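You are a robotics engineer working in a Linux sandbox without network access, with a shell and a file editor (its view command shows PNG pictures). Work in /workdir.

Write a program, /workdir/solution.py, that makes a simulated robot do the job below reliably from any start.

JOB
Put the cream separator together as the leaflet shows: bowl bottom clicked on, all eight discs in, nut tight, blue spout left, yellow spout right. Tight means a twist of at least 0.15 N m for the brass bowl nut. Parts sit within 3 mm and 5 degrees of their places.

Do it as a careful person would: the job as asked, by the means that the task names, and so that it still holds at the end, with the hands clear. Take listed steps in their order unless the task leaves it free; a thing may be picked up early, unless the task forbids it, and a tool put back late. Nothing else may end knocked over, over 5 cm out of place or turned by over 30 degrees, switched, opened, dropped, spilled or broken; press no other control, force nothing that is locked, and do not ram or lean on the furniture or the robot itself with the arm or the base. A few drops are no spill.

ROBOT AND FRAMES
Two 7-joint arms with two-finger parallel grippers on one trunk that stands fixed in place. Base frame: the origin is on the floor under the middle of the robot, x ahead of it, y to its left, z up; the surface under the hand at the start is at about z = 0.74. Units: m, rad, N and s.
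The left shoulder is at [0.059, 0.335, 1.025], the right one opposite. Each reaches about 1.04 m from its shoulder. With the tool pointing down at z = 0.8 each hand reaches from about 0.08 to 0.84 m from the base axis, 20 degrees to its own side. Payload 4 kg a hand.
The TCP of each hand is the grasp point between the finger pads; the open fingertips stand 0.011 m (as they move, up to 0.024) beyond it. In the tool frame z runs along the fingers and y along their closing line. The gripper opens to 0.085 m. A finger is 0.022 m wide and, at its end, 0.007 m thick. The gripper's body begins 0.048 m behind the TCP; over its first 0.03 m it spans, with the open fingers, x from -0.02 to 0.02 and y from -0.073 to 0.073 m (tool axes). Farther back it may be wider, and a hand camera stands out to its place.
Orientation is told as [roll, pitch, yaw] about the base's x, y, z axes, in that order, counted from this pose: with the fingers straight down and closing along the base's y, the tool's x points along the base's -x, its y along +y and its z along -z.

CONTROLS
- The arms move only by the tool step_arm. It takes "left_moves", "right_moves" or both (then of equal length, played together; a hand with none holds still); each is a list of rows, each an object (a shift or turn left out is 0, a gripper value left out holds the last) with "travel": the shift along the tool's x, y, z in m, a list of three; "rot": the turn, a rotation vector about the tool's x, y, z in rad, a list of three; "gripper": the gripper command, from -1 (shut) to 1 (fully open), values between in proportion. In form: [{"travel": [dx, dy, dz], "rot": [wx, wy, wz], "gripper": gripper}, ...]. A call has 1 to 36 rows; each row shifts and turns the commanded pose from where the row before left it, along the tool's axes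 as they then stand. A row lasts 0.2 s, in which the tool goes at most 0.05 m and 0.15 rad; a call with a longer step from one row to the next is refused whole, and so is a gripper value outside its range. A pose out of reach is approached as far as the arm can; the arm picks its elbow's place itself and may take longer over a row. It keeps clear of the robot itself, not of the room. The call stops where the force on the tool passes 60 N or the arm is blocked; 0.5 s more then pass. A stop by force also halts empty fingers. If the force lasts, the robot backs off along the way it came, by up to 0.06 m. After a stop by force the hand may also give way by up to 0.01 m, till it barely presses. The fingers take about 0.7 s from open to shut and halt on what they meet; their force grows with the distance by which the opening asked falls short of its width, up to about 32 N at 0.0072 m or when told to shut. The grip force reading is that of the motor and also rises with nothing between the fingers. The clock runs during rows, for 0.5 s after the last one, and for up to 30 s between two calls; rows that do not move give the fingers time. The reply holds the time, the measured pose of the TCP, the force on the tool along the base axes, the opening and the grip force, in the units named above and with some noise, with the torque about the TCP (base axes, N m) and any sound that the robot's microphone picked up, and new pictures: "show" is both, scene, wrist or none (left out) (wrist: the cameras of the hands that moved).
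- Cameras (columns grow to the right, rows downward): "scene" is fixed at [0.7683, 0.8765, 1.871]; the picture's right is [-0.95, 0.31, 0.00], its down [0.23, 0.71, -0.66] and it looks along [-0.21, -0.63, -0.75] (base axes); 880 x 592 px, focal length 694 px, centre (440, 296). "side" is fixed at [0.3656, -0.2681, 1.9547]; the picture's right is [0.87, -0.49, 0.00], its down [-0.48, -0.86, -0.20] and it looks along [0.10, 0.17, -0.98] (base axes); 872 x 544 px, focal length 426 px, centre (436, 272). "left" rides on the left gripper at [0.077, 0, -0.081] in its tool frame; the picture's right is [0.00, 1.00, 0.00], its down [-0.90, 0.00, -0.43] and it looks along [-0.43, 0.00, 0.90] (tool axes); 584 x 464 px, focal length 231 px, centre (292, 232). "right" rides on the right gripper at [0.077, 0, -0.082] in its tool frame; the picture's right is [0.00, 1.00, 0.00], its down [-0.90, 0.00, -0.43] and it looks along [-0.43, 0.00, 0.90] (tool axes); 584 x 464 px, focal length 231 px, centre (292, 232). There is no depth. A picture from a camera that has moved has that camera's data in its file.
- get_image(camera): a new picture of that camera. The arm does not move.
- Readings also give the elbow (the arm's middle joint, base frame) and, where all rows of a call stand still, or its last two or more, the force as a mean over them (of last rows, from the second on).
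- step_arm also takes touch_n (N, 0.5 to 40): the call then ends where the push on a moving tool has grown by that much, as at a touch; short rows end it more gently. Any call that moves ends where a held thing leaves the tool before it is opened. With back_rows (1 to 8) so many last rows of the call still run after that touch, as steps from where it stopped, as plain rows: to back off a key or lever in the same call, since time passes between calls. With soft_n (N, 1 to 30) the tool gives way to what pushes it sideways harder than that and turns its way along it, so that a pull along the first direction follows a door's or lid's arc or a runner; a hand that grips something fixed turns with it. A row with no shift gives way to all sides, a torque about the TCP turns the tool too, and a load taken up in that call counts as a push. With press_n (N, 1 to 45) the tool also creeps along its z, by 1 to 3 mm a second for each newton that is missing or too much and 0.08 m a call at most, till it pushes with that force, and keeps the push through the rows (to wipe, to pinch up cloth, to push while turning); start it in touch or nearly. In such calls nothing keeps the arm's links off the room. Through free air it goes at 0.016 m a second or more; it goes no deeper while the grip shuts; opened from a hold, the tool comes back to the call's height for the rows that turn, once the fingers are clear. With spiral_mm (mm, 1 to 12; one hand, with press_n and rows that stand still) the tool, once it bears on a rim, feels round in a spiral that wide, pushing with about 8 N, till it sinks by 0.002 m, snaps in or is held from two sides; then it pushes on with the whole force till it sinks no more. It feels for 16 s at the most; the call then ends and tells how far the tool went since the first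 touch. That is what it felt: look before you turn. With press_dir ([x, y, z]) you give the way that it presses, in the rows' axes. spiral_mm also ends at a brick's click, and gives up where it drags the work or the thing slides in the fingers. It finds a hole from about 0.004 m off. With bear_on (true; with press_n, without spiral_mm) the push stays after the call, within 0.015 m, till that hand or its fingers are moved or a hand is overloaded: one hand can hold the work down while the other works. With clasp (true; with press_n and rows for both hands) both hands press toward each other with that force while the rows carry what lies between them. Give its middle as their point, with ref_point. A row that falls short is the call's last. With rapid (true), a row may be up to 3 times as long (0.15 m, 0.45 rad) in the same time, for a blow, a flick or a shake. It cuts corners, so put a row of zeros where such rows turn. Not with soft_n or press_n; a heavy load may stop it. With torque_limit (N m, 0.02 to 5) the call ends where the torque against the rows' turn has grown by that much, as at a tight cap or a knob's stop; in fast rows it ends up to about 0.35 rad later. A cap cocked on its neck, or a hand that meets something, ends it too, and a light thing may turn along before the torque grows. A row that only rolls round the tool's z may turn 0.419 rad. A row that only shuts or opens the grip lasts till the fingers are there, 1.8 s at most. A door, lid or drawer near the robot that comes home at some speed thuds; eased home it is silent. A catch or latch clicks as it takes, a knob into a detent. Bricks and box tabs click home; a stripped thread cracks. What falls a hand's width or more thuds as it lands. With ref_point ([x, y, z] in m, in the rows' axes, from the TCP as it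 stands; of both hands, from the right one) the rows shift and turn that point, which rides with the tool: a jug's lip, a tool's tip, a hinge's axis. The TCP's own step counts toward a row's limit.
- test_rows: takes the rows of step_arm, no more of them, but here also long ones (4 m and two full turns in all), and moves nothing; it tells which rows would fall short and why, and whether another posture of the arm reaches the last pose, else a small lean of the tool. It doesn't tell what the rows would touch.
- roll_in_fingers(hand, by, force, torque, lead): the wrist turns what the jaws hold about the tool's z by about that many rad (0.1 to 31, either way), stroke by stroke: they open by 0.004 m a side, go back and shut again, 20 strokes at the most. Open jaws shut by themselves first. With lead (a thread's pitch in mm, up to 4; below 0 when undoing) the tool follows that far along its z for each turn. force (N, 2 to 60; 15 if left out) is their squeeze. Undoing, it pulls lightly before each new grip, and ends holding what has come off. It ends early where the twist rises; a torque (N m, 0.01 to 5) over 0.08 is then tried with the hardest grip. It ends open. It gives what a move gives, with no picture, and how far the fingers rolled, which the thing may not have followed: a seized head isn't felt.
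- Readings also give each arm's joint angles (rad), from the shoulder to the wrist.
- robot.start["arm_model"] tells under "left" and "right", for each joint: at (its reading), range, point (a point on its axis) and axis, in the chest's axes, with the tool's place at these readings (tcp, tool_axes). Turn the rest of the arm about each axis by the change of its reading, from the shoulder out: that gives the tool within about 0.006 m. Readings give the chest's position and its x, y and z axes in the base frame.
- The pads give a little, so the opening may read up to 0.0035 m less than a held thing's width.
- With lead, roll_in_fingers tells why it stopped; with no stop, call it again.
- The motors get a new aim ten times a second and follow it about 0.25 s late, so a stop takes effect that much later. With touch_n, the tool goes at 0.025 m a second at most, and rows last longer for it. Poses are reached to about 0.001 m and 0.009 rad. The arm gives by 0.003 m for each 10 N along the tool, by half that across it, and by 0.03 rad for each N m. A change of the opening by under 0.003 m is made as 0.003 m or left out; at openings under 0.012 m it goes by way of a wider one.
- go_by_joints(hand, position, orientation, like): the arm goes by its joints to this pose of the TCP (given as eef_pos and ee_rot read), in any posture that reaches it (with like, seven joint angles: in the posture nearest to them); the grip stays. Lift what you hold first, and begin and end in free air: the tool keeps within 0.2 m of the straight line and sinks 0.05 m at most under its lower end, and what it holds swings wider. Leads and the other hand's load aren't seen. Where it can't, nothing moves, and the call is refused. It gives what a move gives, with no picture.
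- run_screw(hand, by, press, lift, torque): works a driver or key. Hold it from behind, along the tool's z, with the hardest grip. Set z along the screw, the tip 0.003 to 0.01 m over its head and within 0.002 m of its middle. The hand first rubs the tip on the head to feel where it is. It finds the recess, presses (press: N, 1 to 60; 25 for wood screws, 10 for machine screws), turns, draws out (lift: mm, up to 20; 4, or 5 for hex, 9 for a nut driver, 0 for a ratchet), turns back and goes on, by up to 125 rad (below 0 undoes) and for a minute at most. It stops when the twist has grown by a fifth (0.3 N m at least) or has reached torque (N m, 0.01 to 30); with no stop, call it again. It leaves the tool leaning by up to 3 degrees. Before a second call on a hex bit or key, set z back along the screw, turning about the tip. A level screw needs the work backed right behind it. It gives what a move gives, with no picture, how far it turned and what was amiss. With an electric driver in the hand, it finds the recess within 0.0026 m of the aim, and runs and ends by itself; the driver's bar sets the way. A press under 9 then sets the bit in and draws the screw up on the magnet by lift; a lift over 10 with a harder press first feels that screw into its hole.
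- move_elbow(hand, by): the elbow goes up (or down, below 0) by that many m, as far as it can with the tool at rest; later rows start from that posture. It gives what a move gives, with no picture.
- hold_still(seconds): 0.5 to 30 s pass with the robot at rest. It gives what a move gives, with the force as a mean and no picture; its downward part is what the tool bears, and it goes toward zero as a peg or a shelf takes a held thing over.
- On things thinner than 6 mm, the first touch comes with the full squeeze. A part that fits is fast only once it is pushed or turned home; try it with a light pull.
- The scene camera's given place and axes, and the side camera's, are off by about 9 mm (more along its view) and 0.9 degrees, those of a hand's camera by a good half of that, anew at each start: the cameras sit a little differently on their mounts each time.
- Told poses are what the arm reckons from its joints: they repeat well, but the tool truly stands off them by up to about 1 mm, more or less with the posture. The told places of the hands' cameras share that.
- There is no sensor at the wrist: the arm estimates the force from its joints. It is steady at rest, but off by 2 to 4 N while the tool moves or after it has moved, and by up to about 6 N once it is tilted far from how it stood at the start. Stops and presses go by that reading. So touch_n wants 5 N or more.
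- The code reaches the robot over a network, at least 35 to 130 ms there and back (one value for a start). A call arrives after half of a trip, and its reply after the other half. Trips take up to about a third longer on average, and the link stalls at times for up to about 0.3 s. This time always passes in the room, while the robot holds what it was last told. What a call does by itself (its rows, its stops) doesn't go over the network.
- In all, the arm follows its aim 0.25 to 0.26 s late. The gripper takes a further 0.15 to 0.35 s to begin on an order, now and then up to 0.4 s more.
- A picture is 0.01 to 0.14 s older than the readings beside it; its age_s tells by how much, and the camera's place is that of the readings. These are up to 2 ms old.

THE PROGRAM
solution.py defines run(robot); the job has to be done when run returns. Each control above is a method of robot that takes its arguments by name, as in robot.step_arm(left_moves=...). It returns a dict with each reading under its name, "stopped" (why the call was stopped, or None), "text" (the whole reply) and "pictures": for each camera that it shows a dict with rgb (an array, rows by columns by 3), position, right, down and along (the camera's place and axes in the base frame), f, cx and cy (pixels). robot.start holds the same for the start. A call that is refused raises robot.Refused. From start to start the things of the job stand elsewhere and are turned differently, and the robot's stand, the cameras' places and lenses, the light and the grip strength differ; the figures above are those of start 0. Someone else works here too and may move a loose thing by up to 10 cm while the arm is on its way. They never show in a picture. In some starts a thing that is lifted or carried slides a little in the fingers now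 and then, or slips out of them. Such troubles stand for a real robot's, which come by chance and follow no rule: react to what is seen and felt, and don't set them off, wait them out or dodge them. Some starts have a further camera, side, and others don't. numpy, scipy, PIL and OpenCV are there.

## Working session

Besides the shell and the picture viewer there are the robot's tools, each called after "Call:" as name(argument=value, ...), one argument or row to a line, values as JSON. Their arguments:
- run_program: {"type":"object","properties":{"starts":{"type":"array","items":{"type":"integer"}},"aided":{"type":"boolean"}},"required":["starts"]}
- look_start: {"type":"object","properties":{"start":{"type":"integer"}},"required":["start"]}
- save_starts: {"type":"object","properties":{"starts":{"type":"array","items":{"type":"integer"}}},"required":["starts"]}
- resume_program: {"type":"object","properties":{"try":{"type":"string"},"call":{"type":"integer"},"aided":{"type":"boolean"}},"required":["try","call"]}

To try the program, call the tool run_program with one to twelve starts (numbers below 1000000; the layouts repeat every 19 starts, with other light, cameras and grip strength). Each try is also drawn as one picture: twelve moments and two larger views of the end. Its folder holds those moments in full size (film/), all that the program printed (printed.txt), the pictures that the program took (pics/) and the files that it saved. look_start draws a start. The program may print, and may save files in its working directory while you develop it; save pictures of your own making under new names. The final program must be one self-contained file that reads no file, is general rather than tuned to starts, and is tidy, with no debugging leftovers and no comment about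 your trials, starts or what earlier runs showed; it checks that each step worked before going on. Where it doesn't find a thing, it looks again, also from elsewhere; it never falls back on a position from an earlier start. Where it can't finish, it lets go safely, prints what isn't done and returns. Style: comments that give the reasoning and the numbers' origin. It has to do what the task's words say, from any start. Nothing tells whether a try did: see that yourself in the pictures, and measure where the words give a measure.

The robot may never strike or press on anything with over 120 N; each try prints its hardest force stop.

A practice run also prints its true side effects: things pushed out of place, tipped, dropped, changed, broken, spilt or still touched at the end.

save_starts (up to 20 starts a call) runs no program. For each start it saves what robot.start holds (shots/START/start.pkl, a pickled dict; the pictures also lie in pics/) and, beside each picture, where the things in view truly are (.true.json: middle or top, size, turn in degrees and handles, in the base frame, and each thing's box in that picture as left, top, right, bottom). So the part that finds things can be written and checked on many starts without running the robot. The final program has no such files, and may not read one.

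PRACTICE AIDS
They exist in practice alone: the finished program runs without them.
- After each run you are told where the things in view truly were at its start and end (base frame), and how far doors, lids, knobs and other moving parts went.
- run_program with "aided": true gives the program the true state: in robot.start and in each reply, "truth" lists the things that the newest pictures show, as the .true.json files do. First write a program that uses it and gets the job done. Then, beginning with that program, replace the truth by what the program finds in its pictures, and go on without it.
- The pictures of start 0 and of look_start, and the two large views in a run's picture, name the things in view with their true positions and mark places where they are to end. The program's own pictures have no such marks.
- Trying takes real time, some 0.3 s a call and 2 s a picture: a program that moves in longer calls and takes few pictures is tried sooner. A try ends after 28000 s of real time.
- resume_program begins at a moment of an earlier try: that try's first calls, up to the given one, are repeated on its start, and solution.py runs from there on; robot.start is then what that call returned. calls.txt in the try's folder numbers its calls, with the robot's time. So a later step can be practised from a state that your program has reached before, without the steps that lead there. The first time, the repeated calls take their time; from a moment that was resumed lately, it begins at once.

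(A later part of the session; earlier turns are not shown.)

View /tmp/o.png

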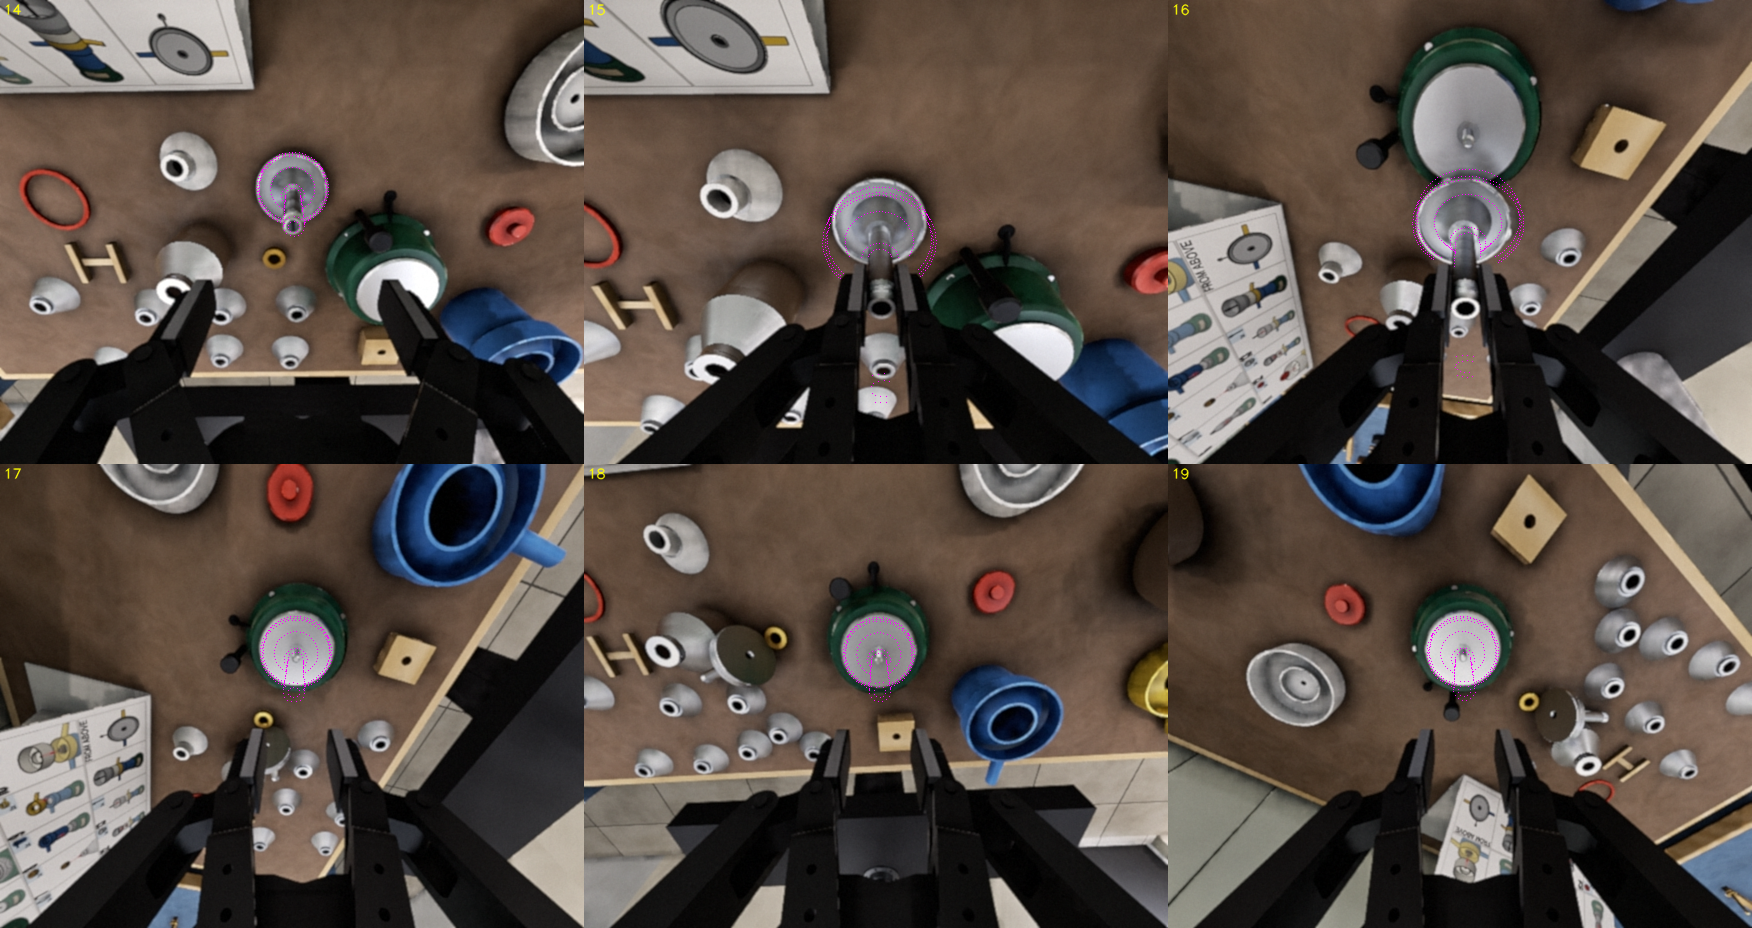

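```bash
cd /workdir && wc -l src/*.py && cat src/1_geometry.py src/2_shapes.py
```

```text
  119 src/1_geometry.py
  249 src/2_shapes.py
  210 src/3_vision.py
  151 src/4_search.py
  192 src/5_arms.py
  297 src/6_plans.py
  476 src/7_job.py
 1694 total
"""Put the cream separator together in the order of its leaflet.

The hand cameras find each part by laying the outlines of its measured shape over the pictures.
A small planner picks the hand and the grip, by way of a stop on the table where no one grip
serves both ends. Every part is looked at before it is gripped, in the fingers, and in its seat.

Lengths are in m unless a table says mm. A pose is a 4 x 4 matrix; a part's frame has its origin
in the middle of its foot and z along its axis.
"""
from dataclasses import dataclass, replace
from functools import cached_property, lru_cache
from itertools import islice, product

import cv2
import numpy as np
from scipy.ndimage import maximum_filter
from scipy.spatial.transform import Rotation

TABLE = 0.74  # height of the table's top, from the job's description
MM = 0.001
DEG = np.pi / 180
UP = np.array([0.0, 0.0, 1.0])


class Trouble(Exception):
    """A step did not go as expected; the text says what was seen or felt."""


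# ---------------------------------------------------------------------------------------------
# Poses
# ---------------------------------------------------------------------------------------------

def norm(v):
    return np.linalg.norm(v, axis=-1)


def unit(v):
    return v / np.maximum(norm(v)[..., None], 1e-12)


def wrap(angle):
    return (angle + np.pi) % (2 * np.pi) - np.pi


def frame(axes=np.eye(3), origin=(0, 0, 0)):
    pose = np.zeros(np.broadcast_shapes(np.shape(axes)[:-2], np.shape(origin)[:-1]) + (4, 4))
    pose[..., :3, :3], pose[..., :3, 3], pose[..., 3, 3] = axes, origin, 1
    return pose


def shift(x=0.0, y=0.0, z=0.0):
    return frame(origin=np.stack(np.broadcast_arrays(x, y, z), -1))


def turn(rotation_vector):
    shape = np.shape(rotation_vector)[:-1]
    axes = Rotation.from_rotvec(np.reshape(rotation_vector, (-1, 3))).as_matrix()
    return frame(axes.reshape(shape + (3, 3)))


def spin(angle):
    return turn(np.multiply.outer(angle, UP))


def pitch(angle):
    return turn(np.multiply.outer(angle, [0.0, 1.0, 0.0]))


def inverse(pose):
    return np.linalg.inv(pose)


def place(pose):
    return pose[..., :3, 3]


def axis(pose):
    return pose[..., :3, 2]


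def moved(pose, points):
    """The points (n by 3) of a frame as seen from outside it, for one pose or an array of them."""
    return points @ np.swapaxes(pose[..., :3, :3], -1, -2) + pose[..., None, :3, 3]


def rotation_vector(pose):
    return Rotation.from_matrix(pose[:3, :3]).as_rotvec()


def swing(a, b):
    """The rotation vector of the shortest turn from direction a to direction b."""
    normal = np.cross(a, b)
    return unit(normal) * np.arctan2(norm(normal), a @ b)


def tilt(pose):
    return np.arccos(np.clip(pose[..., 2, 2], -1, 1))


def heading(pose):
    return np.arctan2(pose[1, 0], pose[0, 0])


def motion(step):
    """The pose for a shift (three numbers) and a rotation vector (three more)."""
    return frame(origin=step[..., :3]) @ turn(step[..., 3:])


def lattice(*ranges):
    """All combinations of the values, one to a row."""
    return np.stack(np.meshgrid(*ranges, indexing="ij"), -1).reshape(-1, len(ranges))


def spread(reach, step):
    """Values a step apart from -reach to reach, 0 among them."""
    count = int(round(reach / step))
    return np.arange(-count, count + 1) * step


# ---------------------------------------------------------------------------------------------
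# Shapes
# ---------------------------------------------------------------------------------------------

class Turned:
    """A solid of revolution, given by the corners (radius, height; mm) of its section."""

    CELL, BORDER = 0.5 * MM, 80 * MM  # of the table of distances

    def __init__(self, corners, pose=np.eye(4)):
        self.pose = pose
        self.corners = np.array(corners) * MM
        self.sides = np.roll(self.corners, -1, 0) - self.corners
        bends = (unit(self.sides) * unit(np.roll(self.sides, 1, 0))).sum(1)
        self.rims = self.corners[(self.corners[:, 0] > 0) & (bends < np.cos(25 * DEG))]
        size = np.round((self.corners.max(0) + [self.BORDER, 2 * self.BORDER]) / self.CELL).astype(int)
        outside = np.ones(size[::-1], np.uint8)
        outline = np.round((self.corners + [0, self.BORDER]) / self.CELL).astype(np.int32)
        cv2.fillPoly(outside, [outline], 0)
        self.distances = cv2.distanceTransform(outside, cv2.DIST_L2, 5) * self.CELL

    def distance(self, points):
        """How far the points are from the solid: 0 inside, and counted only up to BORDER."""
        rows = (points[..., 2] + self.BORDER) / self.CELL + 0.5
        columns = np.hypot(points[..., 0], points[..., 1]) / self.CELL + 0.5
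        return self.distances[np.clip(rows, 0, self.distances.shape[0] - 1).astype(int),
                              np.clip(columns, 0, self.distances.shape[1] - 1).astype(int)]

    def skin(self, gap):
        """Points all over the surface, about a gap apart."""
        rings = [self.ring(*(corner + share * side), gap)[0]
                 for corner, side in zip(self.corners, self.sides) if corner[0] or side[0]
                 for share in np.arange(0, 1, 1 / np.ceil(norm(side) / gap))]
        return np.concatenate(rings)

    @staticmethod
    def ring(radius, height, gap):
        angles = np.linspace(0, 2 * np.pi, int(2 * np.pi * radius / gap) + 3, endpoint=False)
        cos, sin, zero = np.cos(angles), np.sin(angles), np.zeros_like(angles)
        return np.c_[radius * cos, radius * sin, zero + height], np.c_[-sin, cos, zero]

    def lines(self, eye, gap):
        """Points and directions of the lines that an eye may see: the rims and the outlines."""
        found = [self.ring(radius, height, gap) for radius, height in self.rims]
        for (radius, height), (dr, dz) in zip(self.corners, self.sides):
            if abs(dz) < 4 * MM or not (radius or dr):
                continue
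            # The outline of a cone runs where its normal is square to the line of sight.
            cosine = (radius + dr / dz * (eye[2] - height)) / max(np.hypot(*eye[:2]), 1e-6)
            if abs(cosine) >= 1:
                continue
            count = int(np.hypot(dr, dz) / gap) + 1
            shares = (np.arange(count)[:, None] + 0.5) / count
            for angle in np.arctan2(eye[1], eye[0]) + np.arccos(cosine) * np.array([-1, 1]):
                outward = np.array([np.cos(angle), np.sin(angle), 0])
                along = dr * outward + dz * UP
                found.append((radius * outward + height * UP + shares * along,
                              np.tile(unit(along), (count, 1))))
        return [np.concatenate(each) for each in zip(*found)]

    def hides(self, points, eye):
        """Whether the solid lies between each point and the eye: a ray cuts each cone twice."""
        rays = unit(eye - points)
        (r0, z0), (dr, dz) = self.corners.T, self.sides.T
        start, ray = points[:, None], rays[:, None]
        offset, slope = dz * r0 + dr * (start[..., 2] - z0), dr * ray[..., 2]
        a = dz ** 2 * (ray[..., :2] ** 2).sum(-1) - slope ** 2
        b = dz ** 2 * (ray[..., :2] * start[..., :2]).sum(-1) - slope * offset
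        c = dz ** 2 * (start[..., :2] ** 2).sum(-1) - offset ** 2
        root = np.sqrt(np.maximum(b * b - a * c, 0))
        hidden = np.zeros(len(points), bool)
        for far in (-b + root, -b - root):
            far = far / np.where(a == 0, 1e-30, a)
            cut = start + far[..., None] * ray
            r, z = np.hypot(cut[..., 0], cut[..., 1]) - r0, cut[..., 2] - z0
            share = (r * dr + z * dz) / (dr ** 2 + dz ** 2)
            on_side = (abs(share - 0.5) < 0.5) & (np.hypot(r - share * dr, z - share * dz) < 1e-5)
            hidden |= (on_side & (far > 0.3 * MM) & (far < norm(eye - points)[:, None])).any(1)
        return hidden


class Block:
    """A box of a size (mm) round the origin of its pose."""

    def __init__(self, size, pose):
        self.pose = pose
        self.half = np.array(size) * MM / 2

    def distance(self, points):
        return norm(np.maximum(abs(points) - self.half, 0))

    def skin(self, gap):
        shares = lattice(*[np.linspace(-1, 1, int(2 * half / gap) + 2) for half in self.half])
        return shares[abs(shares).max(1) == 1] * self.half

    def lines(self, eye, gap):
        shares = lattice(*[np.linspace(-1, 1, int(2 * half / gap) + 2) for half in self.half])
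        shares = shares[(abs(shares) == 1).sum(1) == 2]
        return shares * self.half, 1.0 * (abs(shares) < 1)

    def hides(self, points, eye):
        rays = eye - points + 1e-12
        ends = (np.array([-1, 1])[:, None, None] * (self.half - 0.1 * MM) - points) / rays
        return np.maximum(ends.min(0).max(1), 0) < np.minimum(ends.max(0).min(1), 1)


@dataclass(eq=False)
class Kind:
    """A sort of thing on the table."""

    name: str
    paint: str
    solids: list
    count: int = 1
    span: float = 0  # degrees of turn about its own axis that have to be told apart

    def __post_init__(self):
        self.skin = np.concatenate([moved(s.pose, s.skin(7 * MM)) for s in self.solids])
        self.height = self.skin[:, 2].max()
        self.middle = UP * self.height / 2
        self.bound = norm(self.skin - self.middle).max()

    def rests(self):
        """The poses in which it may lie over the table's origin: upright, then on the long sides
        of its section's hull."""
        poses = [shift(z=TABLE)]
        if isinstance(self.solids[-1], Turned):
            half = self.solids[-1].corners
            hull = cv2.convexHull(np.vstack([half, half * [-1, 1]]).astype(np.float32))[:, 0]
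            for corner, side in zip(hull, np.roll(hull, -1, 0) - hull):
                angle = np.arctan2(side[1], side[0]) % (2 * np.pi)
                pose = pitch(angle) @ shift(-corner[0], 0, -corner[1])
                if 0 < angle < 181 * DEG and norm(side) > 0.5 * self.bound \
                        and moved(pose, self.skin)[:, 2].min() > -MM:
                    poses.append(shift(z=TABLE) @ pose)
        return [shift(*-moved(pose, self.middle[None])[0, :2]) @ pose for pose in poses]


def pipe(start, end):
    """The pipe of a spout, between two points (radius, height; mm) on the part's x side."""
    run = np.subtract(end, start)
    pose = shift(start[0] * MM, 0, start[1] * MM) @ pitch(np.arctan2(*run))
    return Turned([(0, 0), (8.3, 0), (8.3, norm(run)), (0, norm(run))], pose)


# The sections were measured in close pictures of the parts, to about half a millimetre.
BASE = Kind("base", "green", [Turned([
    (0, 0), (70, 0), (70, 7), (62, 7), (58, 56), (54, 60), (45, 60), (45, 63), (43, 66.5), (4, 66.5),
    (4, 96), (0, 96)])])
BOTTOM = Kind("bowl bottom", "steel", [Turned([
    (4.5, 0), (40, 0), (40, 14), (38, 14), (38, 8), (25, 8), (12, 30), (8, 30), (8, 110), (4.5, 110)])])
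RING = Kind("rubber ring", "red", [Turned([(32, 0), (37, 0), (37, 5), (32, 5)])])
DISC = Kind("disc", "steel", [Turned([
    (29, 0), (31, 0), (16, 22), (12.8, 22), (12.8, 26), (8.5, 26), (8.5, 21), (15, 21)])], count=8)
TOP_DISC = Kind("top disc", "white", [Turned([
    (29, 0), (31, 0), (16, 22), (13, 22), (13, 36), (8.5, 36), (8.5, 21), (15, 21)])])
HOOD = Kind("hood", "steel", [Turned([
    (35, 0), (37, 0), (37, 50), (17, 79), (17, 88), (8.5, 88), (8.5, 82), (15, 79), (35, 50)])])
NUT = Kind("nut", "yellow", [Turned([(8.5, 0), (14.7, 0), (14.7, 10), (8.5, 10)])])
BLUE = Kind("blue spout", "blue", [pipe((57, 82.5), (111.5, 72)), Turned([
    (46, 0), (49, 0), (49, 68), (58, 68), (58, 92), (55, 92), (55, 71), (30, 71), (30, 89), (27, 89),
    (27, 68), (46, 68)])], span=360)
YELLOW = Kind("yellow spout", "yellow", [pipe((57, 22), (111.5, 12.5)), Turned([
    (52, 0), (54.5, 0), (54.5, 6), (58, 6), (58, 32), (55, 32), (55, 9), (21, 19), (21, 16), (52, 6)])],
    span=360)
CHAMBER = Kind("float chamber", "white", [Turned([
    (52, 0), (54.5, 0), (54.5, 6), (58, 6), (58, 40), (55, 40), (55, 12), (28.5, 12), (28.5, 21.5),
    (26, 21.5), (26, 12), (3.5, 12), (3.5, 6), (52, 6)])])
FLOAT = Kind("float", "red", [Turned([(0, 0), (24.5, 0), (24.5, 10), (7.8, 11), (7.8, 20.5), (0, 20.5)])])
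TANK = Kind("tank", "steel", [Turned([
    (52, 0), (54.5, 0), (54.5, 6), (58, 6), (68, 34), (69.5, 63.5), (71.5, 63.5), (71.5, 65.5),
    (67.5, 65.5), (66.5, 34), (56, 9), (11.5, 9), (11.5, 27), (6.5, 27), (6.5, 9), (0, 9), (0, 6),
    (52, 6)])])
PLUG = Kind("plug", "black", [Turned([
    (0, 0), (4.5, 0), (5.8, 2), (5.8, 61.5), (10.8, 61.5), (10.8, 79.5), (0, 79.5)])])
STAND = Kind("wooden stand", "wood", [Block((57, 57, 26), shift(z=13 * MM))], span=90)
REST = Kind("wooden rest", "wood", [Block((8, 60, 10), shift(x * MM, 0, 5 * MM)) for x in (-25, 25)]
            + [Block((42, 8, 4), shift(z=2 * MM))], span=180)
LEAFLET = Kind("leaflet", "white", [Block((297, 420, 2), pitch(-58 * DEG) @ shift(148.5 * MM))],
               span=60)  # it faces the reader


@dataclass(eq=False)
class Thing:
    """One thing, and where it is believed to be."""

    kind: Kind
    pose: np.ndarray
    fitted: bool = False  # whether it sits in its place on the separator
    propped: bool = False  # whether it leans on something rather than rests on the table

    @property
    def lies(self):
        return 20 * DEG < tilt(self.pose) < 160 * DEG

    @property
    def aimed(self):
        """Whether a turn about the vertical changes how it looks."""
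        return self.kind.span > 0 or self.lies

    @property
    def middle(self):
        return moved(self.pose, self.kind.middle[None])[0]

    @property
    def skin(self):
        return moved(self.pose, self.kind.skin)

    def footprint(self):
        return cv2.convexHull(self.skin[:, :2].astype(np.float32))

    def overlaps(self, other):
        """Whether the two claim the same spot of the table. Things may lie on the wooden ones."""
        if (self.kind.paint == "wood") != (other.kind.paint == "wood"):
            return False
        if norm(self.middle - other.middle) > self.kind.bound + other.kind.bound:
            return False
        prints = [thing.footprint() / MM for thing in (self, other)]
        return cv2.intersectConvexConvex(*prints)[0] > 0.35 * min(map(cv2.contourArea, prints))

    def solids(self):
        return [(solid, self.pose @ solid.pose) for solid in self.kind.solids]

    def distance(self, points):
        return np.min([solid.distance(moved(inverse(pose), points))
                       for solid, pose in self.solids()], 0)

    def hides(self, points, eye):
        hidden = np.zeros(len(points), bool)
        rays = unit(eye - points)
        near = norm(np.cross(self.middle - points, rays)) < self.kind.bound
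        for solid, pose in self.solids() if near.any() else ():
            local = moved(inverse(pose), np.vstack([points[near], eye]))
            hidden[near] |= solid.hides(local[:-1], local[-1])
        return hidden

    def lines(self, eye, gap):
        """Points and directions along the thing's edges and outlines, hidden ones among them."""
        found = []
        for solid, pose in self.solids():
            points, directions = solid.lines(moved(inverse(pose), eye[None])[0], gap)
            found.append((moved(pose, points), directions @ pose[:3, :3].T))
        return [np.concatenate(each) for each in zip(*found)]


def without(things, thing):
    return [other for other in things if other is not thing]
```

```bash
cd /workdir && cat src/3_vision.py
```

```text
# ---------------------------------------------------------------------------------------------
# Seeing
# ---------------------------------------------------------------------------------------------

FEW = 20  # points added to each count, which discounts the fit of what is barely in view


def finger_reach(opening):
    """How far the fingertips stand beyond the TCP. They swing on links 57 mm long."""
    return (24.3 - 57.15) * MM + np.sqrt((57.15 * MM) ** 2 - (opening / 2 - 5 * MM) ** 2)


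def finger_pieces(opening):
    """The convex pieces of the gripper: half their width along x, and their section in y and z."""
    gap, tip = opening / 2 / MM, finger_reach(opening) / MM
    pad = [(gap, tip), (gap + 7, tip), (gap + 13, tip - 38), (gap, tip - 38)]
    heel = [(gap + 2, tip - 38), (gap + 14, tip - 36), (gap + 31, tip - 47), (gap + 29, tip - 56),
            (gap + 2, tip - 48)]
    inner_link = [(gap + 2, tip - 43), (gap + 12, tip - 39), (20, -72), (7, -72)]
    outer_link = [(gap + 32, tip - 48), (gap + 20, tip - 48), (30, -72), (gap / 2 + 50, -72)]
    palm = [(0, -60), (25, -60), (38, -72), (0, -72)]
    return [(half * MM, np.array(section) * [side * MM, MM]) for side in (-1, 1) for half, section
            in ((11, pad), (14, heel), (20, inner_link), (14, outer_link), (27, palm))]


def ramp(value, none, full):
    return np.clip((value - none) / (full - none), 0, 1)


def paints(red, blue, light):
    """How well colours fit each paint, from 0 to 1.

    The arguments are the logarithms of red to green, blue to green and brightness, less the same
    of the brown table top; that takes out the camera's cast and the light. The ramps lie between
    the ranges that were measured on the things and on the top.
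    """
    grey = ramp(blue - red, 0.1, 0.22) * ramp(red, -0.45, -0.3)
    return {"table": ramp(np.hypot(red, blue), 0.12, 0.07) * ramp(abs(light), 0.9, 0.6),
            "steel": grey * ramp(light, -1.1, -0.7),
            "white": grey * ramp(light, 0.1, 0.55),
            "red": ramp(red, 0.12, 0.3) * ramp(blue, -0.5, -0.3),
            "blue": ramp(blue, 0.3, 0.45) * ramp(red, -0.25, -0.4),
            "yellow": ramp(blue, -0.1, -0.25) * ramp(red, 0.25, 0.12),
            "green": ramp(red, -0.3, -0.5) * ramp(blue, 0.3, 0.15),
            "wood": ramp(light, 0.3, 0.55) * ramp(blue, 0.12, 0.04) * ramp(red, 0.15, 0.05),
            "black": grey * ramp(light, -0.2, -0.55)}


class View:
    """A picture of a hand's camera, made ready for finding things."""

    def __init__(self, picture, hand):
        axes = np.c_[picture["right"], picture["down"], picture["along"]]
        self.told = frame(Rotation.from_matrix(axes).as_matrix(), picture["position"])
        if hand.camera is None:
            hand.camera = inverse(hand.measured) @ self.told
        self.hand, self.tool, self.opening = hand, self.told @ inverse(hand.camera), hand.opening
        self.focal = picture["f"]
        self.centre = np.array([picture["cx"], picture["cy"]]) - 0.5  # counted in pixels' middles
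        self.size = np.array(picture["rgb"].shape[1::-1])

        self.image = cv2.GaussianBlur(picture["rgb"].astype(np.float32), (0, 0), 0.7)
        slopes = [cv2.Sobel(self.image, cv2.CV_32F, *way, scale=1 / 8) for way in ((1, 0), (0, 1))]
        gradient = slopes[0] + 1j * slopes[1]
        # The doubled angle of each edge, with a length near 1 where it is distinct.
        self.sharp = ((gradient ** 2).sum(2) / ((abs(gradient) ** 2).sum(2) + 6 ** 2)).astype(np.complex64)
        pair = cv2.GaussianBlur(self.sharp.view(np.float32).reshape(*self.sharp.shape, 2), (0, 0), 2)
        self.soft = pair.view(np.complex64)[..., 0]

        self.mask_fingers()

    @cached_property
    def paints(self):
        """For each paint, how well each pixel fits it."""
        logs = np.log(np.dstack([self.image, self.image.mean(2)]) + 6)
        tones = np.dstack([logs[..., 0] - logs[..., 1], logs[..., 2] - logs[..., 1], logs[..., 3]])
        # In front of the robot, most of what is seen is the table's top.
        pixels, _ = self.project(lattice(np.arange(0.42, 0.75, 0.01), spread(0.5, 0.01), [TABLE]))
        pixels = pixels[self.read(self.free, pixels)]
        if self.hand.brown is None or len(pixels) > 300:
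            self.hand.brown = np.median(self.read(tones, pixels), 0)
        tones -= self.hand.brown
        # Its sheen changes slowly over the picture, so each pixel is set against the top near it.
        top = np.float32(self.free & (abs(tones) < (0.1, 0.1, 0.5)).all(2))[..., None]
        sums = cv2.blur(np.dstack([tones * top, top]), (121, 121))
        tones -= sums[..., :3] / (sums[..., 3:] + 0.03)
        return {name: fit.astype(np.float16) for name, fit in paints(*np.moveaxis(tones, 2, 0)).items()}

    def mask_fingers(self):
        """Mark as free what shows the room rather than the gripper or the picture's border."""
        covered = np.zeros(self.sharp.shape, np.uint8)
        for half, section in finger_pieces(self.opening):
            corners = np.array([(x, y, z) for x in (-half, half) for y, z in section])
            pixels, _ = self.project(moved(self.tool, corners))
            cv2.fillConvexPoly(covered, cv2.convexHull(pixels.round().astype(np.int32)), 1)
        self.free = np.cumsum(cv2.dilate(covered, np.ones((7, 7))), 0) == 0  # the hand rises from below
        self.free[[0, 1, -2, -1]] = self.free[:, [0, 1, -2, -1]] = False

    @property
    def pose(self):
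        return self.told @ self.hand.mount

    @property
    def eye(self):
        return place(self.pose)

    def project(self, points):
        local = (points - self.eye) @ self.pose[:3, :3]
        depth = np.maximum(local[..., 2], 5 * MM)
        return local[..., :2] / depth[..., None] * self.focal + self.centre, depth

    def read(self, image, pixels):
        index = np.clip(pixels + 0.5, 0, self.size - 1).astype(int)
        return image[index[..., 1], index[..., 0]]

    def visible(self, points, directions, things):
        """The points of lines that the things don't hide, and the lines' normals in the picture."""
        keep = self.read(self.free, self.project(points)[0])
        for thing in things:
            keep[keep] = ~thing.hides(points[keep], self.eye)
        points, directions = points[keep], directions[keep]
        along = unit(self.project(points + 0.1 * MM * directions)[0] - self.project(points)[0])
        return points, along[:, ::-1] * [1, -1]

    def lines(self, thing, others=(), gap=4):
        """The thing's visible lines, a point every so many pixels."""
        gap = gap * norm(thing.middle - self.eye) / self.focal
        return self.visible(*thing.lines(self.eye, gap), [thing, *others])

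    def agreement(self, pixels, normals, soft=False):
        """For each point, 1 on a distinct edge that runs its way, -1 across one, 0 on none."""
        doubled = np.conj((normals @ [1, 1j]) ** 2).astype(np.complex64)
        return (self.read(self.soft if soft else self.sharp, pixels) * doubled).real

    def slide(self, points, normals, reach):
        """As edges(), but all points move as one: no line can then be taken for its neighbour."""
        slides = lattice(spread(reach, 1), spread(reach, 1))
        scores = self.agreement(self.project(points)[0] + slides[:, None], normals).sum(1)
        distinct = scores.max() > 0.35 * (len(points) + FEW)
        return normals @ slides[scores.argmax()], np.full(len(points), float(distinct))

    def edges(self, points, normals, reach):
        """How far along each normal (pixels) the nearest distinct edge lies, and its weight."""
        steps = spread(reach + 1, 0.25)
        pixels = (self.project(points)[0][:, None] + steps[:, None] * normals[:, None]).astype(np.float32)
        samples = cv2.remap(self.image, pixels, None, cv2.INTER_CUBIC)
        slope, steps = norm(samples[:, 4:] - samples[:, :-4]), steps[3:-3]
        before, here, after = slope[:, :-2], slope[:, 1:-1], slope[:, 2:]
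        merit = (here >= before) * (here > after) * here / (here + 20) * np.exp(-(steps / reach) ** 2)
        best = np.arange(len(points)), merit.argmax(1)
        bend = np.minimum(before[best] - 2 * here[best] + after[best], -1e-6)
        offset = steps[best[1]] + np.clip(0.125 * (before[best] - after[best]) / bend, -0.25, 0.25)
        return offset, (merit[best] > 0) * here[best] ** 2 / (here[best] ** 2 + 15 ** 2)

    def band(self, points, normals):
        """As edges(), but for the middle of a red band within 9 mm."""
        pixels, depths = self.project(points)
        steps = np.outer(self.focal / depths, spread(9 * MM, 0.25 * MM))
        pixels = pixels[:, None] + steps[..., None] * normals[:, None]
        red = self.read(self.paints["red"], pixels).astype(float)
        whole = self.read(self.free, pixels).all(1) & (red.mean(1) > 0.12)
        return (red * steps).sum(1) / (red.sum(1) + 1e-6), 1.0 * whole

    def misses(self, thing, others, reach):
        """Points on the thing, their normals, how far along these they are seen, and how surely."""
        if thing.kind is RING:  # its edges lie too close together to be told apart
            points, directions = Turned.ring(*RING.solids[0].corners.mean(0), 2 * MM)
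            points, directions = moved(thing.pose, points), directions @ thing.pose[:3, :3].T
            points, normals = self.visible(points, directions, others)
            return points, normals, *self.band(points, normals)
        points, normals = self.lines(thing, others)
        if len(points) < 8:
            return points, normals, np.zeros(len(points)), np.zeros(len(points))
        return points, normals, *(self.slide if reach > 3 else self.edges)(points, normals, reach)


def adjust(things, views, freedom, others=(), reaches=(3, 2, 1.5, 1.5), about=None, hand=None):
    """Move the things till their lines lie on the edges in the views (Gauss-Newton).

    freedom says how far a thing may be off, along and about the x, y and z of the frame "about";
    without one, those of the base, at the thing's middle. reaches tell for each round how many
    pixels away an edge is sought. With a hand, the mount of its camera is found too.
    """
    spreads = np.r_[np.tile(freedom, len(things)), [4 * MM] * 3, [0.6 * DEG] * 3] + 1e-9
    if hand is None:
        spreads[-6:] = 1e-9
    total = np.zeros(len(spreads))
    pivots = [frame(origin=thing.middle) if about is None else about for thing in things]
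    for reach in reaches:
        matrix, vector = np.diag(spreads ** -2), -total / spreads ** 2
        for (number, thing), view in product(enumerate(things), views):
            points, normals, offsets, weights = view.misses(thing, without(others, thing), reach)
            weights = weights / (1 + (offsets / (0.35 * reach)) ** 2)
            pixels, depths = view.project(points)
            axes, pivot = view.pose[:3, :3], pivots[number]
            sway = (normals * (pixels - view.centre)).sum(1)
            slopes = np.c_[normals * view.focal, -sway] / depths[:, None] @ axes.T
            rows = np.c_[slopes @ pivot[:3, :3], np.cross(points - place(pivot), slopes) @ pivot[:3, :3],
                         -slopes @ axes, -np.cross(points - view.eye, slopes) @ axes]
            index = np.r_[6 * number:6 * number + 6, -6:0]
            matrix[np.ix_(index, index)] += rows.T @ (rows * weights[:, None])
            vector[index] += rows.T @ (weights * offsets)
        step = spreads * np.linalg.solve(matrix * np.outer(spreads, spreads), vector * spreads)
        total += step
        for thing, pivot, own in zip(things, pivots, step.reshape(-1, 6)):
            thing.pose = pivot @ motion(own) @ inverse(pivot) @ thing.pose
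        if hand is not None:
            hand.mount = hand.mount @ motion(step[-6:])
```

```bash
cd /workdir && cat src/4_search.py
```

```text
# ---------------------------------------------------------------------------------------------
# Finding
# ---------------------------------------------------------------------------------------------

def match(thing, views, others, motions=np.eye(4)[None], soft=False):
    """Try the thing in each of the motions, leave it where it fits best, and tell how well.

    The fit is about 0.7 for a thing where it is, and under 0.4 where it is not.
    """
    total, count = np.zeros(len(motions)), FEW
    for view in views:
        points, normals = view.lines(thing, others, gap=max(4, thing.kind.bound / (12 * MM)))
        total += view.agreement(view.project(moved(motions, points))[0], normals, soft).sum(1)
        count += len(points)
    thing.pose = motions[total.argmax()] @ thing.pose
    return total.max() / count


def slides(thing, reach, step):
    """Motions over the table, with turns where they show."""
    x, y, arc = lattice(spread(reach, step), spread(reach, step), spread(reach * thing.aimed, step)).T
    return shift(x, y) @ shift(*thing.middle) @ spin(arc / thing.kind.bound) @ shift(*-thing.middle)


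def fit_of(thing, views, others):
    """How well the thing fits where it is. A spout is first turned to where its pipe is seen,
    which is too small a share of the whole to be found with it; without the pipe it doesn't fit."""
    if thing.kind.span < 360:
        return match(thing, views, others)
    kind, fits = replace(thing.kind, solids=thing.kind.solids[:1]), []
    for pose in thing.pose @ spin(np.arange(0, 360, 6) * DEG):
        alone, turns = Thing(kind, pose), pose @ spin(spread(3, 1) * DEG) @ inverse(pose)
        fits.append((match(alone, views, [replace(thing, pose=pose), *others], turns), alone.pose))
    fit, pose = max(fits, key=lambda pair: pair[0])
    if fit < 0.25:
        return fit
    thing.pose = pose
    return match(thing, views, others)


def settle(thing, views, others):
    """Fit the thing flat on the table, or propped on something where several views show that.
    Tell how well it fits."""
    spin_freedom, others = 5 * DEG * thing.aimed, without(others, thing)
    adjust([thing], views, [3 * MM, 3 * MM, 0, 0, 0, spin_freedom], others)
    if len(views) > 1:
        free = replace(thing, propped=True)
        adjust([free], views, [3 * MM, 3 * MM, 5 * MM, 8 * DEG, 8 * DEG, spin_freedom], others, (3, 3, 2, 1.5))
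        better = thing.kind is RING or match(free, views, others) > match(thing, views, others) + 0.03
        if thing.propped or (better and (free.skin - thing.skin)[:, 2].max() > 3.5 * MM):
            thing.pose, thing.propped = free.pose, True
    return fit_of(thing, views, others)


def best_views(thing, views, count=5):
    """The views that show the most of the thing, and the largest."""
    def worth(view):
        pixels, depths = view.project(thing.skin[::5])
        return np.mean(view.read(view.free, pixels)) ** 2 / norm(thing.middle - view.eye)

    return [view for view in sorted(views, key=worth, reverse=True)[:count] if worth(view) > 0]


class Colours:
    """The paints that the views agree on in the space over the table, cell by cell."""

    CELL = 6 * MM

    def __init__(self, views):
        # The space spans what the arms reach, up to the top of the highest part.
        ranges = [np.arange(*span, self.CELL) for span in ((0, 0.115), (0.1, 1.15), (-0.9, 0.9))]
        cells = lattice(*ranges)[:, [1, 2, 0]] + TABLE * UP
        self.shape = [len(each) for each in ranges]
        self.floor = cells.reshape(*self.shape, 3)[0]
        self.sights, self.weight, self.maps = [], 1e-6, {}
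        for view in views:
            pixels, depths = view.project(cells)
            weight = (view.read(view.free, pixels) / norm(cells - view.eye) ** 2).astype(np.float32)
            self.sights.append((view, pixels[weight > 0].astype(np.float32), weight))
            self.weight = self.weight + weight

    def paint(self, name):
        if name not in self.maps:
            total = np.zeros_like(self.weight)
            for view, pixels, weight in self.sights:
                total[weight > 0] += view.read(view.paints[name], pixels) * weight[weight > 0]
            self.maps[name] = (total / self.weight).reshape(self.shape)
        return self.maps[name]

    def table(self):
        """The corners of the table's top: the rectangle round the largest brown patch."""
        brown = cv2.morphologyEx(np.uint8(self.paint("table")[0] > 0.6), cv2.MORPH_OPEN, np.ones((3, 3)))
        _, labels, sizes, _ = cv2.connectedComponentsWithStats(brown)
        patch = self.floor[labels == 1 + sizes[1:, cv2.CC_STAT_AREA].argmax(), :2]
        return cv2.boxPoints(cv2.minAreaRect(patch.astype(np.float32)))

    def vote(self, kind, pose):
        """For each spot, how much of the kind's paint lies on it there, with bare table round it."""
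        paint = self.paint(kind.paint)
        cells = np.round((moved(pose, kind.skin) - TABLE * UP) / self.CELL).astype(int)
        cells = cells[cells[:, 2] < len(paint)]
        size = abs(cells[:, :2]).max() + 4
        covered = np.zeros((2 * size + 1, 2 * size + 1), np.uint8)
        covered[cells[:, 0] + size, cells[:, 1] + size] = 1
        halo = np.float32(cv2.dilate(covered, np.ones((7, 7))) - cv2.dilate(covered, np.ones((3, 3))))
        sample = np.random.default_rng(0).permutation(cells)[:150]
        on = sum(np.roll(paint[max(z, 0)], (-x, -y), (0, 1)) for x, y, z in sample) / len(sample)
        return on * (0.2 + cv2.filter2D(self.paint("table")[0], -1, halo / halo.sum()))

    def guesses(self, kind, rest, table):
        """The poses on the table that the colours speak for, the likeliest first."""
        span = 360 if Thing(kind, rest).lies else kind.span
        poses = spin(spread(span / 2, 10) * DEG) @ rest
        votes = np.array([self.vote(kind, pose) for pose in poses])
        best = votes.max(0)
        peaks = np.argwhere((best == maximum_filter(best, 7)) & (best > 0.08))
        peaks = sorted(map(tuple, peaks), key=lambda cell: -best[cell])
        return [shift(*self.floor[cell][:2]) @ poses[votes[:, cell[0], cell[1]].argmax()]
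                for cell in peaks if inside(table, self.floor[cell]) > -20 * MM]


def inside(outline, point):
    """How far the point lies inside the outline; below 0 outside."""
    return cv2.pointPolygonTest(outline, (float(point[0]), float(point[1])), True)


def find(wanted, views, known, table):
    """Search the views for the wanted kinds beside the known things; strike those found off the list.

    The colours give guesses and the edges judge them. Each round takes the best ones, which
    leaves fewer false guesses for the next. Things that lie are looked for last.
    """
    colours, found = Colours(views) if wanted else None, []
    for rests, least, tries in ((slice(1), 0.55, 4), (slice(1), 0.5, 8), (slice(None), 0.42, 12)):
        scored = []
        for kind in dict.fromkeys(wanted):
            for rest in kind.rests()[rests]:
                guesses = (Thing(kind, pose) for pose in colours.guesses(kind, rest, table))
                guesses = (guess for guess in guesses if not any(map(guess.overlaps, known + found)))
                for guess in islice(guesses, tries + 2 * wanted.count(kind)):
                    seen, step = best_views(guess, views), max(3 * MM, kind.bound / 40)
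                    for reach in (5 * step, 3 * step):
                        match(guess, seen[:3], known + found, slides(guess, reach, step), soft=True)
                    scored.append((match(guess, seen, known + found, slides(guess, step, step / 3)), guess))
        for score, guess in sorted(scored, key=lambda pair: -pair[0]):
            if score > least and guess.kind in wanted and not any(map(guess.overlaps, known + found)):
                wanted.remove(guess.kind)
                found.append(guess)
    return found
```

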